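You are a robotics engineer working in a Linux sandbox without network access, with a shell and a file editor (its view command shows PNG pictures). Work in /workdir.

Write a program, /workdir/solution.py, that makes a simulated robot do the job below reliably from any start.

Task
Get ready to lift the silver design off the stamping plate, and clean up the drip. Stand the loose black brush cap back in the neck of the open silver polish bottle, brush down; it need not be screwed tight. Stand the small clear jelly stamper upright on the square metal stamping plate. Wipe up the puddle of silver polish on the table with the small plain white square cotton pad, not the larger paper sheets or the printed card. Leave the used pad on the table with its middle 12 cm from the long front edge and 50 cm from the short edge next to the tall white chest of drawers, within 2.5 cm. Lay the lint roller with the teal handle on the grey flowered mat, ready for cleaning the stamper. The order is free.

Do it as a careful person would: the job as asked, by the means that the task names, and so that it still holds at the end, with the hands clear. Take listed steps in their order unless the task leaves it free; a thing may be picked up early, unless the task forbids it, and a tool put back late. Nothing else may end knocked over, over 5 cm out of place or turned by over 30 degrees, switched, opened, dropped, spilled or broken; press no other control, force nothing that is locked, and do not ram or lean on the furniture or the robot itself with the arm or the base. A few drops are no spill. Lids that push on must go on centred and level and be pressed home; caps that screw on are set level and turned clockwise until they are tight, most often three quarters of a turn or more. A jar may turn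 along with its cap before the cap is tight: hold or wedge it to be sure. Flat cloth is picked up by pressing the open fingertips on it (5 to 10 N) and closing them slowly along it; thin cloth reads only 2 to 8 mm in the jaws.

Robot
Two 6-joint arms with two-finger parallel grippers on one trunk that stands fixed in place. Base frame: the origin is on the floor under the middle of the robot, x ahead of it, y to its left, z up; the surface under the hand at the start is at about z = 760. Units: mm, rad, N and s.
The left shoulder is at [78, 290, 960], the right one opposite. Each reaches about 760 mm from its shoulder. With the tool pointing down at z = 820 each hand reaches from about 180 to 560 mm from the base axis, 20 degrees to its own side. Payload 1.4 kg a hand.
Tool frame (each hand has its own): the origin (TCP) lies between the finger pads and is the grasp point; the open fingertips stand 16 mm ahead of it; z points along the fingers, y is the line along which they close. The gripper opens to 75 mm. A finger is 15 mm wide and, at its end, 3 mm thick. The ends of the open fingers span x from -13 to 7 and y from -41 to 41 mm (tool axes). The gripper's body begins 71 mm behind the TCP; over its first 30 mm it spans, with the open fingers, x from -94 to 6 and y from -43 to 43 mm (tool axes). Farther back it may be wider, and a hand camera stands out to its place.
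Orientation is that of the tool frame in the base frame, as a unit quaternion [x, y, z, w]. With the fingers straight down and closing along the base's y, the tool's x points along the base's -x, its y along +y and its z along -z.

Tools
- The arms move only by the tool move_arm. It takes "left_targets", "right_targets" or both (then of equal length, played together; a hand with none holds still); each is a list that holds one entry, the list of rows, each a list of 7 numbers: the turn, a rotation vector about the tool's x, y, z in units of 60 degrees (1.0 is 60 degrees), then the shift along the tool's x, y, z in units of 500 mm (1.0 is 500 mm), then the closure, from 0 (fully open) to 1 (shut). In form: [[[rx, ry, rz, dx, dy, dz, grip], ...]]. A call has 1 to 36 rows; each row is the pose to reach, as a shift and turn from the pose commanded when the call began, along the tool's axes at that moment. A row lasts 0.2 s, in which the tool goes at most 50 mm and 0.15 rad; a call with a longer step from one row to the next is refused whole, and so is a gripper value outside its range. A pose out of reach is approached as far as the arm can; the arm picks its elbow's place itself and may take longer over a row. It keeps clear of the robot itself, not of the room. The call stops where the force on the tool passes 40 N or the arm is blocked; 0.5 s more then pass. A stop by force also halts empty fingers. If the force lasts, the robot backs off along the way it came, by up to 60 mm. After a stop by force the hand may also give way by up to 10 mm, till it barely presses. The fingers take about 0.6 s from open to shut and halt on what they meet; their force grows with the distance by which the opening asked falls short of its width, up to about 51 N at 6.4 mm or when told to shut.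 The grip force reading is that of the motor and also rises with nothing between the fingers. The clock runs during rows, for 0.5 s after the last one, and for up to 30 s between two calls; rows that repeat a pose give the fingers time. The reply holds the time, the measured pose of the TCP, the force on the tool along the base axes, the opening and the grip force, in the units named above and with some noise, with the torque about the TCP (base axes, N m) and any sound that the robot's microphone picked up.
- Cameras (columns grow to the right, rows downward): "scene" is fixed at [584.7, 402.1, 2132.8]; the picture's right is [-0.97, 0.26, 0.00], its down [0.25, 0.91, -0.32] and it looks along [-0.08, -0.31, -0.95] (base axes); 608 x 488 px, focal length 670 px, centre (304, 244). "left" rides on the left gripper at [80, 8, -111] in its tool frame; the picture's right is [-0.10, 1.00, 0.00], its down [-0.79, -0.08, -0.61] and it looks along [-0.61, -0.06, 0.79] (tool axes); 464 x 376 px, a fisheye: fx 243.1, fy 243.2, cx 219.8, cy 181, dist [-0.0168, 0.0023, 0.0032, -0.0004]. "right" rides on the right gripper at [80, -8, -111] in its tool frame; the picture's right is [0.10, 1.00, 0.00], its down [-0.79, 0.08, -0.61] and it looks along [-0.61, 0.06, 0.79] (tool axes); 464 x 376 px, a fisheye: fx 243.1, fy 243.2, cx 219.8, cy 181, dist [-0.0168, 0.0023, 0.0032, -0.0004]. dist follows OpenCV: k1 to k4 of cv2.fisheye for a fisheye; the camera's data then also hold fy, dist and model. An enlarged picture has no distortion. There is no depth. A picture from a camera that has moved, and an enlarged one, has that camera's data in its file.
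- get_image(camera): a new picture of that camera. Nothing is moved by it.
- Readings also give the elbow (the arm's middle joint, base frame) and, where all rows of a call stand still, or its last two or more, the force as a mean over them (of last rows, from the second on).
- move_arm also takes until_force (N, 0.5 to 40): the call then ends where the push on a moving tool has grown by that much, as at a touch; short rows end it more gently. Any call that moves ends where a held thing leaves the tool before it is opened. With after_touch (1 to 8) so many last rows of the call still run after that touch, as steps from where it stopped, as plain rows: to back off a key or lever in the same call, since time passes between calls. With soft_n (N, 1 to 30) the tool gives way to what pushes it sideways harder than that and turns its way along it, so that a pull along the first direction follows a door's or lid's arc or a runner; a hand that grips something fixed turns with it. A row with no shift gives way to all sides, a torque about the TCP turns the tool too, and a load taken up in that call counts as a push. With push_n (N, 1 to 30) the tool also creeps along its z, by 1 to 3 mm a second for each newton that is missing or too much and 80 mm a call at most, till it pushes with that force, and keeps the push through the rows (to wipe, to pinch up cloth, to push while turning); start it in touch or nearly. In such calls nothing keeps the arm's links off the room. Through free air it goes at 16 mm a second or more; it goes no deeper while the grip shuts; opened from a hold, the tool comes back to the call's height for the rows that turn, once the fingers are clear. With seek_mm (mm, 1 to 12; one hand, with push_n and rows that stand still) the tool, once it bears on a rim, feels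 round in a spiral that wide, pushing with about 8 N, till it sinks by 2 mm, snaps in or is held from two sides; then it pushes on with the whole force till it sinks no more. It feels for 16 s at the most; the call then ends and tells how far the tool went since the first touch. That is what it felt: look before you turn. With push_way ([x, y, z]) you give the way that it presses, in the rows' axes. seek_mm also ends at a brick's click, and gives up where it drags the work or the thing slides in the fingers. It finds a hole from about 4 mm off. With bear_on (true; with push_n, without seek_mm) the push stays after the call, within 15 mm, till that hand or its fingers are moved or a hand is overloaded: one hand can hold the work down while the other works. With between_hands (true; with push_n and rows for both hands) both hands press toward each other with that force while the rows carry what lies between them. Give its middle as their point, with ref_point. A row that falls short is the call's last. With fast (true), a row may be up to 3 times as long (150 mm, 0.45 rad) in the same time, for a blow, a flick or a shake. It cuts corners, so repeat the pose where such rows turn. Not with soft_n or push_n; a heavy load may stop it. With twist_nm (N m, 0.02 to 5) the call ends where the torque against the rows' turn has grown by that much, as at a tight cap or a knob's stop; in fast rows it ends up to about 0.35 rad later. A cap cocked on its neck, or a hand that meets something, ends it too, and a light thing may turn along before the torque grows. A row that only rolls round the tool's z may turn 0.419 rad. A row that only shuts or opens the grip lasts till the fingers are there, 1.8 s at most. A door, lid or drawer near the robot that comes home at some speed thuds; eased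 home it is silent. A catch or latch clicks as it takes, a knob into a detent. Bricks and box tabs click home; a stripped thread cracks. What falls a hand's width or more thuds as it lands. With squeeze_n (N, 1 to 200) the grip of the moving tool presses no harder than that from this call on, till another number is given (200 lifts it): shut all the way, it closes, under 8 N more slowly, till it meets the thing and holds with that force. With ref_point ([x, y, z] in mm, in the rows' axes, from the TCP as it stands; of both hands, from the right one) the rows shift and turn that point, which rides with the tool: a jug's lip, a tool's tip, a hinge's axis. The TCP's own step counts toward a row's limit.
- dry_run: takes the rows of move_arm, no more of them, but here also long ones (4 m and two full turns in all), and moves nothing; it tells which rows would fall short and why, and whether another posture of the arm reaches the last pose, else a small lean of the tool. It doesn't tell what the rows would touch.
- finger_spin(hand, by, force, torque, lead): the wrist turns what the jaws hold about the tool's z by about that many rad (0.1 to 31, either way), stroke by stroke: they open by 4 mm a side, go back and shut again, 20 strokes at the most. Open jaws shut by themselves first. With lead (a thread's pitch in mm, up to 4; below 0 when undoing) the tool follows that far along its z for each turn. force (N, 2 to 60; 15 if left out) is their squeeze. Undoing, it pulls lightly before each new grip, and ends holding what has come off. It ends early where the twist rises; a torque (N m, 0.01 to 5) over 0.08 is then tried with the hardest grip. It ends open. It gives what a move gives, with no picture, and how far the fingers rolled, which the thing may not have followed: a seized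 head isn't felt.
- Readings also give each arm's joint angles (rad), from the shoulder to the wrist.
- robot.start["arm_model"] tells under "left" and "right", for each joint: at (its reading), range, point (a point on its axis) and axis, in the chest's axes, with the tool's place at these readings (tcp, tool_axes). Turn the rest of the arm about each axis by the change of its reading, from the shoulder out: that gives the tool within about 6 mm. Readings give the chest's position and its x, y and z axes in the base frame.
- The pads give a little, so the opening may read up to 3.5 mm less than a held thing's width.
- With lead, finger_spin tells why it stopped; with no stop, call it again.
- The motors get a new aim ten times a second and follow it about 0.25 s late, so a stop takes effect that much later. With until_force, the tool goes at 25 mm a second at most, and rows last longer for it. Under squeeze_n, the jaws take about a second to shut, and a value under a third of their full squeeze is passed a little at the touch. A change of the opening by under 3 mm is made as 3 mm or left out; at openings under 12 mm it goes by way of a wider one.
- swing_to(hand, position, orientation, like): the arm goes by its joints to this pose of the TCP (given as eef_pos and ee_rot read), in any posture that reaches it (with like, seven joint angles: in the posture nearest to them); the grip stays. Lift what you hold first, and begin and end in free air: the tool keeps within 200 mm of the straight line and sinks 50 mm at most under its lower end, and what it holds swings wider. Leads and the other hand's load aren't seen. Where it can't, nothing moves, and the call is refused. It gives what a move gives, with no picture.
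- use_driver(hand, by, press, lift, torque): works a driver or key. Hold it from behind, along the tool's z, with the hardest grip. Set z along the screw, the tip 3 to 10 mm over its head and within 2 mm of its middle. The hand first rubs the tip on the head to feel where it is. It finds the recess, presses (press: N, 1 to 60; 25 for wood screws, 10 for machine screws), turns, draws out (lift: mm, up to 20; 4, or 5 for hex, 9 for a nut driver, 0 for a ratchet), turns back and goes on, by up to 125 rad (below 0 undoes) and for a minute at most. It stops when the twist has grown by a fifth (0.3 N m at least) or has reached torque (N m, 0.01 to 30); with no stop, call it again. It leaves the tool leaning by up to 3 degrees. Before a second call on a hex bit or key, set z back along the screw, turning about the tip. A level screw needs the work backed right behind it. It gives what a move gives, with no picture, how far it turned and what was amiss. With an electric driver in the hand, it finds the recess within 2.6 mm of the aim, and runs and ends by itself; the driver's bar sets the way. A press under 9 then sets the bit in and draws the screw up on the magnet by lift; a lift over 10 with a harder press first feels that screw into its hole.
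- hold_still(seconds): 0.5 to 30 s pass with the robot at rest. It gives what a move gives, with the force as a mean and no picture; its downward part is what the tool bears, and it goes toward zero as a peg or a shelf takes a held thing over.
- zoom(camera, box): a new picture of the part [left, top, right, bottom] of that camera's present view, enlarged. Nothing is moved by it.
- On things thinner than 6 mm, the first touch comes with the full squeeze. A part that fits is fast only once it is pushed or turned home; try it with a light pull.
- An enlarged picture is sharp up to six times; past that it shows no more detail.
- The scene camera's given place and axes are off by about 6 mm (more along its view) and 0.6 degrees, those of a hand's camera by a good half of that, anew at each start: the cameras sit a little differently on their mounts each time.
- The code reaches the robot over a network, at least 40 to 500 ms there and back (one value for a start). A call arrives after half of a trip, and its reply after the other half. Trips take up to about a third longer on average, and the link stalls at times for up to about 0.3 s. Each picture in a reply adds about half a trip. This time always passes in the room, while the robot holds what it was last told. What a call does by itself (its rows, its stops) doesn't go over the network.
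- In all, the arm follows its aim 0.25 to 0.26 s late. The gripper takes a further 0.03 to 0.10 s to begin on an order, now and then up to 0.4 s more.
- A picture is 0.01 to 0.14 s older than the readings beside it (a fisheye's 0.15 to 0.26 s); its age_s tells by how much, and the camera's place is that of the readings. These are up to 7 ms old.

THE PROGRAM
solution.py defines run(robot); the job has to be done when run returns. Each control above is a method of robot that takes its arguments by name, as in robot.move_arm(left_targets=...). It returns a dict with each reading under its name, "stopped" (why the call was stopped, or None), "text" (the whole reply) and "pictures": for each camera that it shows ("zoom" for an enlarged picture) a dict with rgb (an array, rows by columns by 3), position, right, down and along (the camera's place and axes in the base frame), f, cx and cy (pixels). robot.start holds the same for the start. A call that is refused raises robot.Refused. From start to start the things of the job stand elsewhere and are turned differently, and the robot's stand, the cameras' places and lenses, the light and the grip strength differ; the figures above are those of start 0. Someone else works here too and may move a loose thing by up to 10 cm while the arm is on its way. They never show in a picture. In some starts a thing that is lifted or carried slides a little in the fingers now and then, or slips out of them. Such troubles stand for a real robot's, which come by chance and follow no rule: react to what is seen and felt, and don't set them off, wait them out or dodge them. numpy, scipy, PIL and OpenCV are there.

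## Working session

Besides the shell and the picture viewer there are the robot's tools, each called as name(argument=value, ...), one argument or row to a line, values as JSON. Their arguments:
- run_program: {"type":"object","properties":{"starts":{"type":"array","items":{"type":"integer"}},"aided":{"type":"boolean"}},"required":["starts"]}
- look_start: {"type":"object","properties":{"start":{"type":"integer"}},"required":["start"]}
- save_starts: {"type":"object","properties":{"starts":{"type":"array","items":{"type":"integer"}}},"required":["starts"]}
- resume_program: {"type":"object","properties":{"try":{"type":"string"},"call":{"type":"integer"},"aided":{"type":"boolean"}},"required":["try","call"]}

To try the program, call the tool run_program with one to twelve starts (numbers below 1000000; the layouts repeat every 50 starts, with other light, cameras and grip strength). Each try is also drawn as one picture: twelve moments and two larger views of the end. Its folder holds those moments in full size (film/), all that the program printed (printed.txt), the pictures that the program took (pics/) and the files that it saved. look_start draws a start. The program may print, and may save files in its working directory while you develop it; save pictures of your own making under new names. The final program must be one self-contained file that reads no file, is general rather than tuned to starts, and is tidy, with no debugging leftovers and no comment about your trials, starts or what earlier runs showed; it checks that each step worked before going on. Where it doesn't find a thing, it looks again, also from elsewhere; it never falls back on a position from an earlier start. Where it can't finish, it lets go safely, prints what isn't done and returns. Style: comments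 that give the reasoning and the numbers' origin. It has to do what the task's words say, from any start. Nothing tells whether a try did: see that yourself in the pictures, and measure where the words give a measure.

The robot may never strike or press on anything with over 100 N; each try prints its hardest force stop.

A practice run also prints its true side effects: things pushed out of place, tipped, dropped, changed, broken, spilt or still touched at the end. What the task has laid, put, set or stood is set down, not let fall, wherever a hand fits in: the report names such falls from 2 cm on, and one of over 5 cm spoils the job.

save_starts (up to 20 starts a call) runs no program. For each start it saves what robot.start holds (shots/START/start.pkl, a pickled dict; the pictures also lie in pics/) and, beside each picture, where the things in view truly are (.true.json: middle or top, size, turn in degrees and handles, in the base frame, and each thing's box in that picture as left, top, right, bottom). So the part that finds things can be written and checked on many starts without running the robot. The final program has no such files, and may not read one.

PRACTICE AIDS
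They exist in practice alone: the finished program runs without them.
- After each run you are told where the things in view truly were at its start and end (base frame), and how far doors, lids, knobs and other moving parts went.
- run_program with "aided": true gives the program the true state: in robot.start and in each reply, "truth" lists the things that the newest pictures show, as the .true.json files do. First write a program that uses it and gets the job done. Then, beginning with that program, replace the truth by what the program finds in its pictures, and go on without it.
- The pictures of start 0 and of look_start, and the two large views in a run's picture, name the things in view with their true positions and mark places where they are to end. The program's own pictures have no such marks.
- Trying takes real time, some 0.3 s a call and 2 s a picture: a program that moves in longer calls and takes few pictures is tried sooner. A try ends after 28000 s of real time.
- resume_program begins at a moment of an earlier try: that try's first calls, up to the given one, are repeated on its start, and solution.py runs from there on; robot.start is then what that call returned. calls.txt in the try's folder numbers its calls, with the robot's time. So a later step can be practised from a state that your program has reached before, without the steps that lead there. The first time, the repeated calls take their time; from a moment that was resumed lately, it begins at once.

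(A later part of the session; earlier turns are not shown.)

run_program(
  starts=[296,299,500,501,502,503,504,505,506,507,508,509],
)

```text
start 296: the program ran to its end; ended at 554 s after 431 calls; force stops 0; side effects: none; picture: runs/080_start296/film.png
truly, at the start (base frame, mm): polish brush cap middle [541.0, 35.0, 770.0], turned 32.0 degrees; silver stamping polish middle [448.0, 45.0, 785.0], turned 73.0 degrees; jelly stamper middle [595.0, 162.0, 784.0], turned 112.0 degrees; penguin stamping plate middle [539.0, 62.0, 762.0], turned 126.0 degrees; cotton pad middle [300.0, -100.0, 761.0], its own corners [[269.0, -77.0, 761.0], [277.0, -131.0, 761.0], [331.0, -123.0, 761.0], [323.0, -69.0, 761.0]], 100% lying open; table front strip top [255.0, 50.0, 760.0], turned -90.0 degrees; lint roller middle [298.0, 400.0, 783.0], turned 34.0 degrees; flowered work mat middle [548.0, 50.0, 761.0], turned -90.0 degrees; practice nail on the grey stand middle [433.0, 165.0, 778.0], turned -78.0 degrees; practice nail on the white stand middle [440.0, 220.0, 778.0], turned -95.0 degrees; polish brush cap middle [455.0, -205.0, 798.0], turned -115.0 degrees; practice nail on the pink stand middle [450.0, 305.0, 777.0], turned -86.0 degrees; practice nail on the black stand middle [500.0, 225.0, 778.0], turned -104.0 degrees; blue stamping polish middle [455.0, -205.0, 783.0], turned -115.0 degrees; polish brush cap middle [465.0, -265.0, 798.0], turned -101.0 degrees; sticky roll middle [340.0, 428.0, 783.0], turned to -0.0 degrees (shut 0.0, open 360.0)
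truly, at the end (base frame, mm): polish brush cap middle [449.0, 40.0, 804.0], turned 108.0 degrees; silver stamping polish middle [449.0, 40.0, 785.0], turned 74.0 degrees; jelly stamper middle [541.0, 54.0, 785.0], turned 96.0 degrees; penguin stamping plate middle [541.0, 56.0, 762.0], turned 127.0 degrees; cotton pad middle [251.0, -202.0, 761.0], its own corners [[218.0, -181.0, 761.0], [229.0, -234.0, 761.0], [283.0, -223.0, 761.0], [272.0, -170.0, 761.0]], 100% lying open; table front strip top [255.0, 50.0, 760.0], turned -90.0 degrees; lint roller middle [545.0, 156.0, 784.0], turned 29.0 degrees; flowered work mat middle [550.0, 44.0, 761.0], turned -90.0 degrees; practice nail on the yellow stand middle [455.0, 365.0, 777.0], turned -68.0 degrees; polish brush cap middle [470.0, -330.0, 798.0], turned -59.0 degrees; clean-up brush middle [465.0, 473.0, 764.0], turned 3.0 degrees; dotting tool middle [462.0, 431.0, 764.0], turned -4.0 degrees; practice nail on the pink stand middle [450.0, 305.0, 777.0], turned -86.0 degrees; gel polish bottle middle [470.0, -330.0, 783.0], turned -59.0 degrees; polish brush cap middle [465.0, -265.0, 798.0], turned -101.0 degrees
truly, parts that move: sticky roll turns from 0 (shut) to 360 (open) degrees: -0 at the start, -1.7 to 8.6 on the way, 8.6 at the end; jelly stamper head slides from 0 (shut) to 4 (open) mm: -0 at the start, -0 to -0 on the way, -0 at the end
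All steps are done.

start 299: the program ran to its end; ended at 736 s after 522 calls; force stops 0; side effects: none; picture: runs/080_start299/film.png
truly, at the start (base frame, mm): polish brush cap middle [591.0, 85.0, 770.0], turned 32.0 degrees; silver stamping polish middle [520.0, 116.0, 785.0], turned 53.0 degrees; jelly stamper middle [719.0, 210.0, 784.0], turned -82.0 degrees; penguin stamping plate middle [589.0, 112.0, 762.0], turned 126.0 degrees; cotton pad middle [350.0, -50.0, 761.0], its own corners [[319.0, -27.0, 761.0], [327.0, -81.0, 761.0], [381.0, -73.0, 761.0], [373.0, -19.0, 761.0]], 100% lying open; table front strip top [305.0, 100.0, 760.0], turned -90.0 degrees; lint roller middle [275.0, 304.0, 783.0], turned 33.0 degrees; flowered work mat middle [598.0, 100.0, 761.0], turned -90.0 degrees; sticky roll middle [318.0, 332.0, 783.0], turned to -0.0 degrees (shut 0.0, open 360.0); practice nail on the grey stand middle [483.0, 215.0, 778.0], turned -78.0 degrees; practice nail on the white stand middle [490.0, 270.0, 778.0], turned -95.0 degrees; polish brush cap middle [505.0, -155.0, 798.0], turned -115.0 degrees; practice nail on the pink stand middle [500.0, 355.0, 777.0], turned -86.0 degrees; practice nail on the black stand middle [550.0, 275.0, 778.0], turned -104.0 degrees; blue stamping polish middle [505.0, -155.0, 783.0], turned -115.0 degrees; practice nail on the yellow stand middle [505.0, 415.0, 777.0], turned -68.0 degrees
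truly, at the end (base frame, mm): polish brush cap middle [520.0, 116.0, 804.0], turned 48.0 degrees; silver stamping polish middle [520.0, 116.0, 785.0], turned 53.0 degrees; jelly stamper middle [590.0, 110.0, 785.0], turned -75.0 degrees; penguin stamping plate middle [590.0, 112.0, 762.0], turned 127.0 degrees; cotton pad middle [301.0, -156.0, 761.0], its own corners [[270.0, -132.0, 761.0], [278.0, -187.0, 761.0], [332.0, -179.0, 761.0], [324.0, -125.0, 761.0]], 100% lying open; table front strip top [305.0, 100.0, 760.0], turned -90.0 degrees; lint roller middle [495.0, 16.0, 784.0], turned -82.0 degrees; flowered work mat middle [598.0, 100.0, 761.0], turned -90.0 degrees
truly, parts that move: sticky roll turns from 0 (shut) to 360 (open) degrees: -0 at the start, -0 to 23.9 on the way, 23.9 at the end; jelly stamper head slides from 0 (shut) to 4 (open) mm: -0 at the start, -0 to -0 on the way, -0 at the end; dryer fan turns from 0 (shut) to 360 (open) degrees: 0 at the start, 0 to 0 on the way, 0 at the end; dryer power key slides from 0 (shut) to 2 (open) mm: -0 at the start, -0 to -0 on the way, -0 at the end
Could not stand the stamper on the plate this time: the plate is not where it was
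All steps are done.

start 500: the program ran to its end; ended at 724 s after 480 calls; force stops 0; side effects: none; picture: runs/080_start500/film.png
truly, at the start (base frame, mm): polish brush cap middle [641.0, 35.0, 770.0], turned 32.0 degrees; silver stamping polish middle [564.0, 45.0, 785.0], turned -66.0 degrees; jelly stamper middle [654.0, 183.0, 784.0], turned -109.0 degrees; penguin stamping plate middle [639.0, 62.0, 762.0], turned 126.0 degrees; cotton pad middle [400.0, -100.0, 761.0], its own corners [[369.0, -77.0, 761.0], [377.0, -131.0, 761.0], [431.0, -123.0, 761.0], [423.0, -69.0, 761.0]], 100% lying open; table front strip top [355.0, 50.0, 760.0], turned -90.0 degrees; lint roller middle [380.0, 295.0, 783.0], turned -150.0 degrees; flowered work mat middle [648.0, 50.0, 761.0], turned -90.0 degrees; sticky roll middle [336.0, 270.0, 783.0], turned to -0.0 degrees (shut 0.0, open 360.0); polish brush cap middle [555.0, -205.0, 798.0], turned -115.0 degrees; practice nail on the grey stand middle [533.0, 165.0, 778.0], turned -78.0 degrees; blue stamping polish middle [555.0, -205.0, 783.0], turned -115.0 degrees; practice nail on the white stand middle [540.0, 220.0, 778.0], turned -95.0 degrees; polish brush cap middle [565.0, -265.0, 798.0], turned -101.0 degrees; white stamping polish middle [565.0, -265.0, 783.0], turned -101.0 degrees; practice nail on the pink stand middle [550.0, 305.0, 777.0], turned -86.0 degrees
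truly, at the end (base frame, mm): polish brush cap middle [564.0, 45.0, 804.0], turned 21.0 degrees; silver stamping polish middle [564.0, 45.0, 785.0], turned -66.0 degrees; jelly stamper middle [638.0, 63.0, 785.0], turned -109.0 degrees; penguin stamping plate middle [639.0, 63.0, 762.0], turned 127.0 degrees; cotton pad middle [344.0, -203.0, 761.0], its own corners [[315.0, -178.0, 761.0], [320.0, -233.0, 761.0], [373.0, -228.0, 761.0], [368.0, -174.0, 761.0]], 100% lying open; table front strip top [355.0, 50.0, 760.0], turned -90.0 degrees; lint roller middle [609.0, 151.0, 784.0], turned 45.0 degrees; flowered work mat middle [647.0, 51.0, 761.0], turned -90.0 degrees
truly, parts that move: sticky roll turns from 0 (shut) to 360 (open) degrees: -0 at the start, -0.7 to 1.2 on the way, -0.2 at the end; jelly stamper head slides from 0 (shut) to 4 (open) mm: -0 at the start, -0 to -0 on the way, -0 at the end
All steps are done.

start 501: the program ran to its end; ended at 643 s after 424 calls; force stops 0; side effects: none; picture: runs/080_start501/film.png
truly, at the start (base frame, mm): polish brush cap middle [591.0, 35.0, 770.0], turned 32.0 degrees; silver stamping polish middle [506.0, 38.0, 785.0], turned 76.0 degrees; jelly stamper middle [612.0, 233.0, 784.0], turned 47.0 degrees; penguin stamping plate middle [589.0, 62.0, 762.0], turned 126.0 degrees; cotton pad middle [350.0, -100.0, 761.0], its own corners [[319.0, -77.0, 761.0], [327.0, -131.0, 761.0], [381.0, -123.0, 761.0], [373.0, -69.0, 761.0]], 100% lying open; table front strip top [305.0, 50.0, 760.0], turned -90.0 degrees; lint roller middle [381.0, 378.0, 783.0], turned -129.0 degrees; flowered work mat middle [598.0, 50.0, 761.0], turned -90.0 degrees; sticky roll middle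 [349.0, 338.0, 783.0], turned to -0.0 degrees (shut 0.0, open 360.0); practice nail on the grey stand middle [483.0, 165.0, 778.0], turned -78.0 degrees; practice nail on the white stand middle [490.0, 220.0, 778.0], turned -95.0 degrees; polish brush cap middle [505.0, -205.0, 798.0], turned -115.0 degrees; blue stamping polish middle [505.0, -205.0, 783.0], turned -115.0 degrees; practice nail on the pink stand middle [500.0, 305.0, 777.0], turned -86.0 degrees; polish brush cap middle [515.0, -265.0, 798.0], turned -101.0 degrees; practice nail on the black stand middle [550.0, 225.0, 778.0], turned -104.0 degrees
truly, at the end (base frame, mm): polish brush cap middle [505.0, 38.0, 804.0], turned 103.0 degrees; silver stamping polish middle [505.0, 38.0, 785.0], turned 76.0 degrees; jelly stamper middle [593.0, 61.0, 785.0], turned 10.0 degrees; penguin stamping plate middle [589.0, 62.0, 762.0], turned 126.0 degrees; cotton pad middle [297.0, -199.0, 761.0], its own corners [[267.0, -174.0, 761.0], [272.0, -229.0, 761.0], [326.0, -224.0, 761.0], [321.0, -169.0, 761.0]], 100% lying open; table front strip top [305.0, 50.0, 760.0], turned -90.0 degrees; lint roller middle [589.0, 159.0, 784.0], turned -142.0 degrees; flowered work mat middle [598.0, 50.0, 761.0], turned -90.0 degrees
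truly, parts that move: sticky roll turns from 0 (shut) to 360 (open) degrees: -0 at the start, -0 to 3.1 on the way, 2 at the end; jelly stamper head slides from 0 (shut) to 4 (open) mm: -0 at the start, -0 to -0 on the way, -0 at the end
All steps are done.

start 502: the program ran to its end; ended at 644 s after 449 calls; force stops 0; side effects: none; picture: runs/080_start502/film.png
truly, at the start (base frame, mm): polish brush cap middle [641.0, -15.0, 770.0], turned 32.0 degrees; silver stamping polish middle [572.0, -12.0, 785.0], turned 156.0 degrees; jelly stamper middle [662.0, 178.0, 784.0], turned -6.0 degrees; penguin stamping plate middle [639.0, 12.0, 762.0], turned 126.0 degrees; cotton pad middle [400.0, -150.0, 761.0], its own corners [[369.0, -127.0, 761.0], [377.0, -181.0, 761.0], [431.0, -173.0, 761.0], [423.0, -119.0, 761.0]], 100% lying open; table front strip top [355.0, 0.0, 760.0], turned -90.0 degrees; lint roller middle [353.0, 170.0, 783.0], turned -140.0 degrees; flowered work mat middle [648.0, 0.0, 761.0], turned -90.0 degrees; sticky roll middle [314.0, 137.0, 783.0], turned to -0.0 degrees (shut 0.0, open 360.0); practice nail on the grey stand middle [533.0, 115.0, 778.0], turned -78.0 degrees; practice nail on the white stand middle [540.0, 170.0, 778.0], turned -95.0 degrees; polish brush cap middle [555.0, -255.0, 798.0], turned -115.0 degrees; blue stamping polish middle [555.0, -255.0, 783.0], turned -115.0 degrees; polish brush cap middle [565.0, -315.0, 798.0], turned -101.0 degrees; practice nail on the pink stand middle [550.0, 255.0, 777.0], turned -86.0 degrees; practice nail on the black stand middle [600.0, 175.0, 778.0], turned -104.0 degrees
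truly, at the end (base frame, mm): polish brush cap middle [569.0, -12.0, 804.0], turned 111.0 degrees; silver stamping polish middle [569.0, -12.0, 785.0], turned 157.0 degrees; jelly stamper middle [636.0, 9.0, 785.0], turned -29.0 degrees; penguin stamping plate middle [639.0, 12.0, 762.0], turned 126.0 degrees; cotton pad middle [350.0, -254.0, 761.0], its own corners [[318.0, -232.0, 761.0], [328.0, -285.0, 761.0], [382.0, -275.0, 761.0], [372.0, -222.0, 761.0]], 100% lying open; table front strip top [355.0, 0.0, 760.0], turned -90.0 degrees; lint roller middle [622.0, 103.0, 784.0], turned 38.0 degrees; flowered work mat middle [647.0, 1.0, 761.0], turned -90.0 degrees
truly, parts that move: sticky roll turns from 0 (shut) to 360 (open) degrees: -0 at the start, -0.7 to 5.8 on the way, -0.4 at the end; jelly stamper head slides from 0 (shut) to 4 (open) mm: -0 at the start, -0 to -0 on the way, -0 at the end
All steps are done.

start 503: the program ran to its end; ended at 863 s after 634 calls; force stops 0; side effects: none; picture: runs/080_start503/film.png
truly, at the start (base frame, mm): polish brush cap middle [641.0, 85.0, 770.0], turned 32.0 degrees; silver stamping polish middle [569.0, 130.0, 785.0], turned 146.0 degrees; jelly stamper middle [620.0, 202.0, 784.0], turned 95.0 degrees; penguin stamping plate middle [639.0, 112.0, 762.0], turned 126.0 degrees; cotton pad middle [400.0, -50.0, 761.0], its own corners [[369.0, -27.0, 761.0], [377.0, -81.0, 761.0], [431.0, -73.0, 761.0], [423.0, -19.0, 761.0]], 100% lying open; table front strip top [355.0, 100.0, 760.0], turned -90.0 degrees; lint roller middle [293.0, 361.0, 783.0], turned -61.0 degrees; flowered work mat middle [648.0, 100.0, 761.0], turned -90.0 degrees; sticky roll middle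 [317.0, 316.0, 783.0], turned to -0.0 degrees (shut 0.0, open 360.0); practice nail on the grey stand middle [533.0, 215.0, 778.0], turned -78.0 degrees; practice nail on the white stand middle [540.0, 270.0, 778.0], turned -95.0 degrees; practice nail on the pink stand middle [550.0, 355.0, 777.0], turned -86.0 degrees; jelly stamper head middle [620.0, 202.0, 813.0], slid to -0.0 (shut 0.0, open 4.0); polish brush cap middle [555.0, -155.0, 798.0], turned -115.0 degrees; practice nail on the black stand middle [600.0, 275.0, 778.0], turned -104.0 degrees; practice nail on the yellow stand middle [555.0, 415.0, 777.0], turned -68.0 degrees
truly, at the end (base frame, mm): polish brush cap middle [572.0, 131.0, 804.0], turned 53.0 degrees; silver stamping polish middle [572.0, 131.0, 785.0], turned 146.0 degrees; jelly stamper middle [646.0, 112.0, 785.0], turned 102.0 degrees; penguin stamping plate middle [643.0, 113.0, 762.0], turned 127.0 degrees; cotton pad middle [355.0, -155.0, 761.0], its own corners [[335.0, -123.0, 761.0], [323.0, -176.0, 761.0], [376.0, -186.0, 761.0], [388.0, -135.0, 761.0]], 100% lying open; table front strip top [355.0, 100.0, 760.0], turned -90.0 degrees; lint roller middle [576.0, 15.0, 784.0], turned -68.0 degrees; flowered work mat middle [653.0, 101.0, 761.0], turned -90.0 degrees
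truly, parts that move: sticky roll turns from 0 (shut) to 360 (open) degrees: -0 at the start, -4.4 to 3.2 on the way, -4.4 at the end; jelly stamper head slides from 0 (shut) to 4 (open) mm: -0 at the start, -0 to -0 on the way, -0 at the end
Could not wipe up the puddle this time: the cotton pad is not where it was
All steps are done.

start 504: the program ran to its end; ended at 747 s after 564 calls; force stops 0; side effects: none; picture: runs/080_start504/film.png
truly, at the start (base frame, mm): polish brush cap middle [591.0, -15.0, 770.0], turned 32.0 degrees; silver stamping polish middle [530.0, -147.0, 785.0], turned -17.0 degrees; jelly stamper middle [720.0, 177.0, 784.0], turned 75.0 degrees; penguin stamping plate middle [589.0, 12.0, 762.0], turned 126.0 degrees; cotton pad middle [350.0, -150.0, 761.0], its own corners [[319.0, -127.0, 761.0], [327.0, -181.0, 761.0], [381.0, -173.0, 761.0], [373.0, -119.0, 761.0]], 100% lying open; table front strip top [305.0, 0.0, 760.0], turned -90.0 degrees; lint roller middle [358.0, 186.0, 783.0], turned 73.0 degrees; flowered work mat middle [598.0, 0.0, 761.0], turned -90.0 degrees; sticky roll middle [373.0, 236.0, 783.0], turned to -0.0 degrees (shut 0.0, open 360.0); polish brush cap middle [505.0, -255.0, 798.0], turned -115.0 degrees; practice nail on the grey stand middle [483.0, 115.0, 778.0], turned -78.0 degrees; blue stamping polish middle [505.0, -255.0, 783.0], turned -115.0 degrees; practice nail on the white stand middle [490.0, 170.0, 778.0], turned -95.0 degrees; polish brush cap middle [515.0, -315.0, 798.0], turned -101.0 degrees; polish brush cap middle [575.0, -260.0, 798.0], turned -87.0 degrees; white stamping polish middle [515.0, -315.0, 783.0], turned -101.0 degrees
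truly, at the end (base frame, mm): polish brush cap middle [531.0, -147.0, 804.0], turned -71.0 degrees; silver stamping polish middle [531.0, -147.0, 785.0], turned -16.0 degrees; jelly stamper middle [592.0, 10.0, 785.0], turned 67.0 degrees; penguin stamping plate middle [592.0, 9.0, 762.0], turned 126.0 degrees; cotton pad middle [303.0, -255.0, 761.0], its own corners [[273.0, -232.0, 761.0], [280.0, -285.0, 761.0], [334.0, -278.0, 761.0], [327.0, -224.0, 761.0]], 100% lying open; table front strip top [305.0, 0.0, 760.0], turned -90.0 degrees; lint roller middle [579.0, 105.0, 784.0], turned 37.0 degrees; flowered work mat middle [601.0, -3.0, 761.0], turned -90.0 degrees
truly, parts that move: sticky roll turns from 0 (shut) to 360 (open) degrees: -0 at the start, -2.2 to 4.7 on the way, 4.7 at the end; jelly stamper head slides from 0 (shut) to 4 (open) mm: -0 at the start, -0 to -0 on the way, -0 at the end; dispenser lid turns from 0 (shut) to 125 (open) degrees: 0 at the start, 0 to 0 on the way, 0 at the end; dryer power key slides from 0 (shut) to 2 (open) mm: -0 at the start, -0 to -0 on the way, -0 at the end
All steps are done.

start 505: the program ran to its end; ended at 566 s after 388 calls; force stops 0; side effects: none; picture: runs/080_start505/film.png
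truly, at the start (base frame, mm): polish brush cap middle [591.0, 85.0, 770.0], turned 32.0 degrees; silver stamping polish middle [540.0, 19.0, 785.0], turned 115.0 degrees; jelly stamper middle [675.0, 239.0, 784.0], turned -40.0 degrees; penguin stamping plate middle [589.0, 112.0, 762.0], turned 126.0 degrees; cotton pad middle [350.0, -50.0, 761.0], its own corners [[319.0, -27.0, 761.0], [327.0, -81.0, 761.0], [381.0, -73.0, 761.0], [373.0, -19.0, 761.0]], 100% lying open; table front strip top [305.0, 100.0, 760.0], turned -90.0 degrees; lint roller middle [316.0, 223.0, 783.0], turned -168.0 degrees; flowered work mat middle [598.0, 100.0, 761.0], turned -90.0 degrees; sticky roll middle [265.0, 212.0, 783.0], turned to -0.0 degrees (shut 0.0, open 360.0); practice nail on the grey stand middle [483.0, 215.0, 778.0], turned -78.0 degrees; polish brush cap middle [505.0, -155.0, 798.0], turned -115.0 degrees; practice nail on the white stand middle [490.0, 270.0, 778.0], turned -95.0 degrees; blue stamping polish middle [505.0, -155.0, 783.0], turned -115.0 degrees; polish brush cap middle [515.0, -215.0, 798.0], turned -101.0 degrees; practice nail on the pink stand middle [500.0, 355.0, 777.0], turned -86.0 degrees; practice nail on the black stand middle [550.0, 275.0, 778.0], turned -104.0 degrees
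truly, at the end (base frame, mm): polish brush cap middle [541.0, 20.0, 804.0], turned -104.0 degrees; silver stamping polish middle [541.0, 20.0, 785.0], turned 116.0 degrees; jelly stamper middle [592.0, 110.0, 785.0], turned -54.0 degrees; penguin stamping plate middle [591.0, 110.0, 762.0], turned 126.0 degrees; cotton pad middle [306.0, -154.0, 761.0], its own corners [[274.0, -134.0, 761.0], [285.0, -185.0, 761.0], [338.0, -174.0, 761.0], [325.0, -121.0, 761.0]], 100% lying open; table front strip top [305.0, 100.0, 760.0], turned -90.0 degrees; lint roller middle [566.0, 184.0, 784.0], turned 47.0 degrees; flowered work mat middle [600.0, 99.0, 761.0], turned -90.0 degrees; practice nail on the yellow stand middle [505.0, 415.0, 777.0], turned -68.0 degrees
truly, parts that move: sticky roll turns from 0 (shut) to 360 (open) degrees: -0 at the start, -1.1 to -0 on the way, -1.1 at the end; jelly stamper head slides from 0 (shut) to 4 (open) mm: -0 at the start, -0 to -0 on the way, -0 at the end; dispenser lid turns from 0 (shut) to 125 (open) degrees: 0 at the start, 0 to 0 on the way, 0 at the end; dryer fan turns from 0 (shut) to 360 (open) degrees: 0 at the start, 0 to 0 on the way, 0 at the end
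All steps are done.

start 506: the program ran to its end; ended at 743 s after 483 calls; force stops 0; side effects: none; picture: runs/080_start506/film.png
truly, at the start (base frame, mm): polish brush cap middle [591.0, 35.0, 770.0], turned 32.0 degrees; silver stamping polish middle [516.0, 60.0, 785.0], turned 91.0 degrees; jelly stamper middle [595.0, 154.0, 784.0], turned -146.0 degrees; penguin stamping plate middle [589.0, 62.0, 762.0], turned 126.0 degrees; cotton pad middle [350.0, -100.0, 761.0], its own corners [[319.0, -77.0, 761.0], [327.0, -131.0, 761.0], [381.0, -123.0, 761.0], [373.0, -69.0, 761.0]], 100% lying open; table front strip top [305.0, 50.0, 760.0], turned -90.0 degrees; lint roller middle [353.0, 393.0, 783.0], turned -154.0 degrees; flowered work mat middle [598.0, 50.0, 761.0], turned -90.0 degrees; sticky roll middle [306.0, 370.0, 783.0], turned to -0.0 degrees (shut 0.0, open 360.0); practice nail on the grey stand middle [483.0, 165.0, 778.0], turned -78.0 degrees; practice nail on the white stand middle [490.0, 220.0, 778.0], turned -95.0 degrees; polish brush cap middle [505.0, -205.0, 798.0], turned -115.0 degrees; practice nail on the pink stand middle [500.0, 305.0, 777.0], turned -86.0 degrees; practice nail on the black stand middle [550.0, 225.0, 778.0], turned -104.0 degrees; blue stamping polish middle [505.0, -205.0, 783.0], turned -115.0 degrees; jelly stamper head middle [595.0, 154.0, 813.0], slid to -0.0 (shut 0.0, open 4.0)
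truly, at the end (base frame, mm): polish brush cap middle [509.0, 62.0, 804.0], turned 106.0 degrees; silver stamping polish middle [509.0, 62.0, 785.0], turned 93.0 degrees; jelly stamper middle [588.0, 68.0, 785.0], turned -152.0 degrees; penguin stamping plate middle [589.0, 68.0, 762.0], turned 127.0 degrees; cotton pad middle [305.0, -203.0, 761.0], its own corners [[273.0, -183.0, 761.0], [284.0, -236.0, 761.0], [338.0, -224.0, 761.0], [326.0, -171.0, 761.0]], 100% lying open; table front strip top [305.0, 50.0, 760.0], turned -90.0 degrees; lint roller middle [608.0, 173.0, 784.0], turned -149.0 degrees; flowered work mat middle [597.0, 57.0, 761.0], turned -89.0 degrees
truly, parts that move: sticky roll turns from 0 (shut) to 360 (open) degrees: -0 at the start, -0 to 1.8 on the way, 0.3 at the end; jelly stamper head slides from 0 (shut) to 4 (open) mm: -0 at the start, -0 to -0 on the way, -0 at the end
All steps are done.

start 507: the program ran to its end; ended at 824 s after 531 calls; force stops 0; side effects: none; picture: runs/080_start507/film.png
truly, at the start (base frame, mm): polish brush cap middle [641.0, 35.0, 770.0], turned 32.0 degrees; silver stamping polish middle [580.0, -128.0, 785.0], turned -116.0 degrees; jelly stamper middle [654.0, 167.0, 784.0], turned 163.0 degrees; penguin stamping plate middle [639.0, 62.0, 762.0], turned 126.0 degrees; cotton pad middle [400.0, -100.0, 761.0], its own corners [[369.0, -77.0, 761.0], [377.0, -131.0, 761.0], [431.0, -123.0, 761.0], [423.0, -69.0, 761.0]], 100% lying open; table front strip top [355.0, 50.0, 760.0], turned -90.0 degrees; lint roller middle [296.0, 218.0, 783.0], turned 125.0 degrees; flowered work mat middle [648.0, 50.0, 761.0], turned -90.0 degrees; sticky roll middle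 [267.0, 260.0, 783.0], turned to -0.0 degrees (shut 0.0, open 360.0); polish brush cap middle [555.0, -205.0, 798.0], turned -115.0 degrees; practice nail on the grey stand middle [533.0, 165.0, 778.0], turned -78.0 degrees; practice nail on the white stand middle [540.0, 220.0, 778.0], turned -95.0 degrees; polish brush cap middle [565.0, -265.0, 798.0], turned -101.0 degrees; blue stamping polish middle [555.0, -205.0, 783.0], turned -115.0 degrees; white stamping polish middle [565.0, -265.0, 783.0], turned -101.0 degrees; polish brush cap middle [570.0, -330.0, 798.0], turned -59.0 degrees
truly, at the end (base frame, mm): polish brush cap middle [575.0, -129.0, 804.0], turned -42.0 degrees; silver stamping polish middle [575.0, -129.0, 785.0], turned -113.0 degrees; jelly stamper middle [638.0, 62.0, 785.0], turned 127.0 degrees; penguin stamping plate middle [639.0, 61.0, 762.0], turned 126.0 degrees; cotton pad middle [344.0, -205.0, 761.0], its own corners [[313.0, -183.0, 761.0], [323.0, -237.0, 761.0], [375.0, -227.0, 761.0], [367.0, -175.0, 761.0]], 100% lying open; table front strip top [355.0, 50.0, 760.0], turned -90.0 degrees; lint roller middle [614.0, 133.0, 784.0], turned 45.0 degrees; flowered work mat middle [648.0, 50.0, 761.0], turned -90.0 degrees
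truly, parts that move: sticky roll turns from 0 (shut) to 360 (open) degrees: -0 at the start, -0.9 to 13.4 on the way, 13.4 at the end; jelly stamper head slides from 0 (shut) to 4 (open) mm: -0 at the start, -0 to -0 on the way, -0 at the end; dispenser lid turns from 0 (shut) to 125 (open) degrees: 0 at the start, 0 to 0 on the way, 0 at the end
All steps are done.

start 508: the program ran to its end; ended at 758 s after 573 calls; force stops 0; side effects: none; picture: runs/080_start508/film.png
truly, at the start (base frame, mm): polish brush cap middle [541.0, -15.0, 770.0], turned 32.0 degrees; silver stamping polish middle [482.0, 77.0, 785.0], turned -80.0 degrees; jelly stamper middle [651.0, 59.0, 784.0], turned 85.0 degrees; penguin stamping plate middle [539.0, 12.0, 762.0], turned 126.0 degrees; cotton pad middle [300.0, -150.0, 761.0], its own corners [[269.0, -127.0, 761.0], [277.0, -181.0, 761.0], [331.0, -173.0, 761.0], [323.0, -119.0, 761.0]], 100% lying open; table front strip top [255.0, 0.0, 760.0], turned -90.0 degrees; lint roller middle [268.0, 289.0, 783.0], turned 38.0 degrees; flowered work mat middle [548.0, 0.0, 761.0], turned -90.0 degrees; polish brush cap middle [455.0, -255.0, 798.0], turned -115.0 degrees; practice nail on the grey stand middle [433.0, 115.0, 778.0], turned -78.0 degrees; sticky roll middle [308.0, 321.0, 783.0], turned to -0.0 degrees (shut 0.0, open 360.0); practice nail on the white stand middle [440.0, 170.0, 778.0], turned -95.0 degrees; blue stamping polish middle [455.0, -255.0, 783.0], turned -115.0 degrees; practice nail on the pink stand middle [450.0, 255.0, 777.0], turned -86.0 degrees; polish brush cap middle [465.0, -315.0, 798.0], turned -101.0 degrees; practice nail on the black stand middle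 [500.0, 175.0, 778.0], turned -104.0 degrees
truly, at the end (base frame, mm): polish brush cap middle [476.0, 76.0, 804.0], turned 108.0 degrees; silver stamping polish middle [476.0, 76.0, 785.0], turned -80.0 degrees; jelly stamper middle [534.0, 11.0, 785.0], turned 84.0 degrees; penguin stamping plate middle [534.0, 11.0, 762.0], turned 126.0 degrees; cotton pad middle [250.0, -250.0, 761.0], its own corners [[219.0, -228.0, 761.0], [227.0, -282.0, 761.0], [281.0, -273.0, 761.0], [272.0, -219.0, 761.0]], 100% lying open; table front strip top [255.0, 0.0, 760.0], turned -90.0 degrees; lint roller middle [457.0, -55.0, 784.0], turned -83.0 degrees; flowered work mat middle [542.0, -1.0, 761.0], turned -90.0 degrees; polish brush cap middle [470.0, -380.0, 798.0], turned -59.0 degrees; polish brush cap middle [465.0, -315.0, 798.0], turned -101.0 degrees; gel polish bottle middle [470.0, -380.0, 783.0], turned -59.0 degrees; clean-up brush middle [465.0, 423.0, 764.0], turned 3.0 degrees; white stamping polish middle [465.0, -315.0, 783.0], turned -101.0 degrees; polish brush cap middle [455.0, -255.0, 798.0], turned -115.0 degrees; dotting tool middle [462.0, 381.0, 764.0], turned -4.0 degrees; practice nail on the yellow stand middle [455.0, 315.0, 777.0], turned -68.0 degrees
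truly, parts that move: sticky roll turns from 0 (shut) to 360 (open) degrees: -0 at the start, -1.8 to 1.2 on the way, 0.2 at the end; jelly stamper head slides from 0 (shut) to 4 (open) mm: -0 at the start, -0 to -0 on the way, -0 at the end
All steps are done.

start 509: the program ran to its end; ended at 859 s after 603 calls; force stops 0; side effects: none; picture: runs/080_start509/film.png
truly, at the start (base frame, mm): polish brush cap middle [591.0, 35.0, 770.0], turned 32.0 degrees; silver stamping polish middle [497.0, 64.0, 785.0], turned -37.0 degrees; jelly stamper middle [633.0, 139.0, 784.0], turned -161.0 degrees; penguin stamping plate middle [589.0, 62.0, 762.0], turned 126.0 degrees; cotton pad middle [350.0, -100.0, 761.0], its own corners [[319.0, -77.0, 761.0], [327.0, -131.0, 761.0], [381.0, -123.0, 761.0], [373.0, -69.0, 761.0]], 100% lying open; table front strip top [305.0, 50.0, 760.0], turned -90.0 degrees; lint roller middle [339.0, 461.0, 783.0], turned 3.0 degrees; flowered work mat middle [598.0, 50.0, 761.0], turned -90.0 degrees; practice nail on the white stand middle [490.0, 220.0, 778.0], turned -95.0 degrees; practice nail on the grey stand middle [483.0, 165.0, 778.0], turned -78.0 degrees; practice nail on the pink stand middle [500.0, 305.0, 777.0], turned -86.0 degrees; practice nail on the black stand middle [550.0, 225.0, 778.0], turned -104.0 degrees; practice nail on the yellow stand middle [505.0, 365.0, 777.0], turned -68.0 degrees; sticky roll middle [390.0, 463.0, 783.0], turned to -0.0 degrees (shut 0.0, open 360.0); practice nail on the green stand middle [560.0, 305.0, 777.0], turned -77.0 degrees; polish brush cap middle [505.0, -205.0, 798.0], turned -115.0 degrees
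truly, at the end (base frame, mm): polish brush cap middle [497.0, 64.0, 804.0], turned 100.0 degrees; silver stamping polish middle [497.0, 64.0, 785.0], turned -36.0 degrees; jelly stamper middle [591.0, 62.0, 785.0], turned -169.0 degrees; penguin stamping plate middle [589.0, 62.0, 762.0], turned 127.0 degrees; cotton pad middle [308.0, -203.0, 761.0], its own corners [[276.0, -182.0, 761.0], [286.0, -235.0, 761.0], [340.0, -224.0, 761.0], [330.0, -171.0, 761.0]], 100% lying open; table front strip top [305.0, 50.0, 760.0], turned -90.0 degrees; lint roller middle [604.0, 147.0, 784.0], turned 21.0 degrees; flowered work mat middle [598.0, 50.0, 761.0], turned -90.0 degrees
truly, parts that move: sticky roll turns from 0 (shut) to 360 (open) degrees: -0 at the start, -3.9 to 7.4 on the way, 6.8 at the end; jelly stamper head slides from 0 (shut) to 4 (open) mm: -0 at the start, -0 to -0 on the way, -0 at the end
Could not lay the lint roller on the mat this time: the left arm was stopped: stopped in row 17 (left hand): the held thing left the tool; the commanded pose is now the measured one
All steps are done.
```

```bash
cd /workdir && cat > t127.py <<'EOF'
"first and last surveys' table strip, and the program's own measure of polish left"
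import sys,numpy as np,cv2
from t125 import *
M.Survey._stands=lambda *a:[];M.Survey._clutter=lambda *a:[]
seek=M.Survey.seek
M.Survey.seek=lambda s,shape,plan: seek(s,shape,plan) if shape in (M.PAD,M.ROLLER) else None
ims=[]
for run in sys.argv[1:]:
    pair=[]
    for which in (0,-1):
        S=last_survey(run,which);P=S.wide
        pts=M.grid(M.at_height(S.mat.centre+[-260,-70,0],760),(110,240),1.0)
        im=P.view.sample(pts).astype(np.float32);im=np.clip(im*190/np.percentile(im.reshape(-1,3),75,axis=0),0,255).astype(np.uint8)
        a=[len(p) for p in S.puddles(P)]
        cv2.putText(im,f'{run[9:]} {a}',(2,14),0,.5,(255,0,0));pair.append(im)
    ims.append(np.hstack(pair))
while len(ims)%2: ims.append(0*ims[0])
Image.fromarray(np.vstack([np.hstack(ims[i:i+2]) for i in range(0,len(ims),2)])).save('v/b.png')
EOF
python t127.py $(ls -d runs/080_* | xargs -n1 basename)
```

```text
(no output)
```

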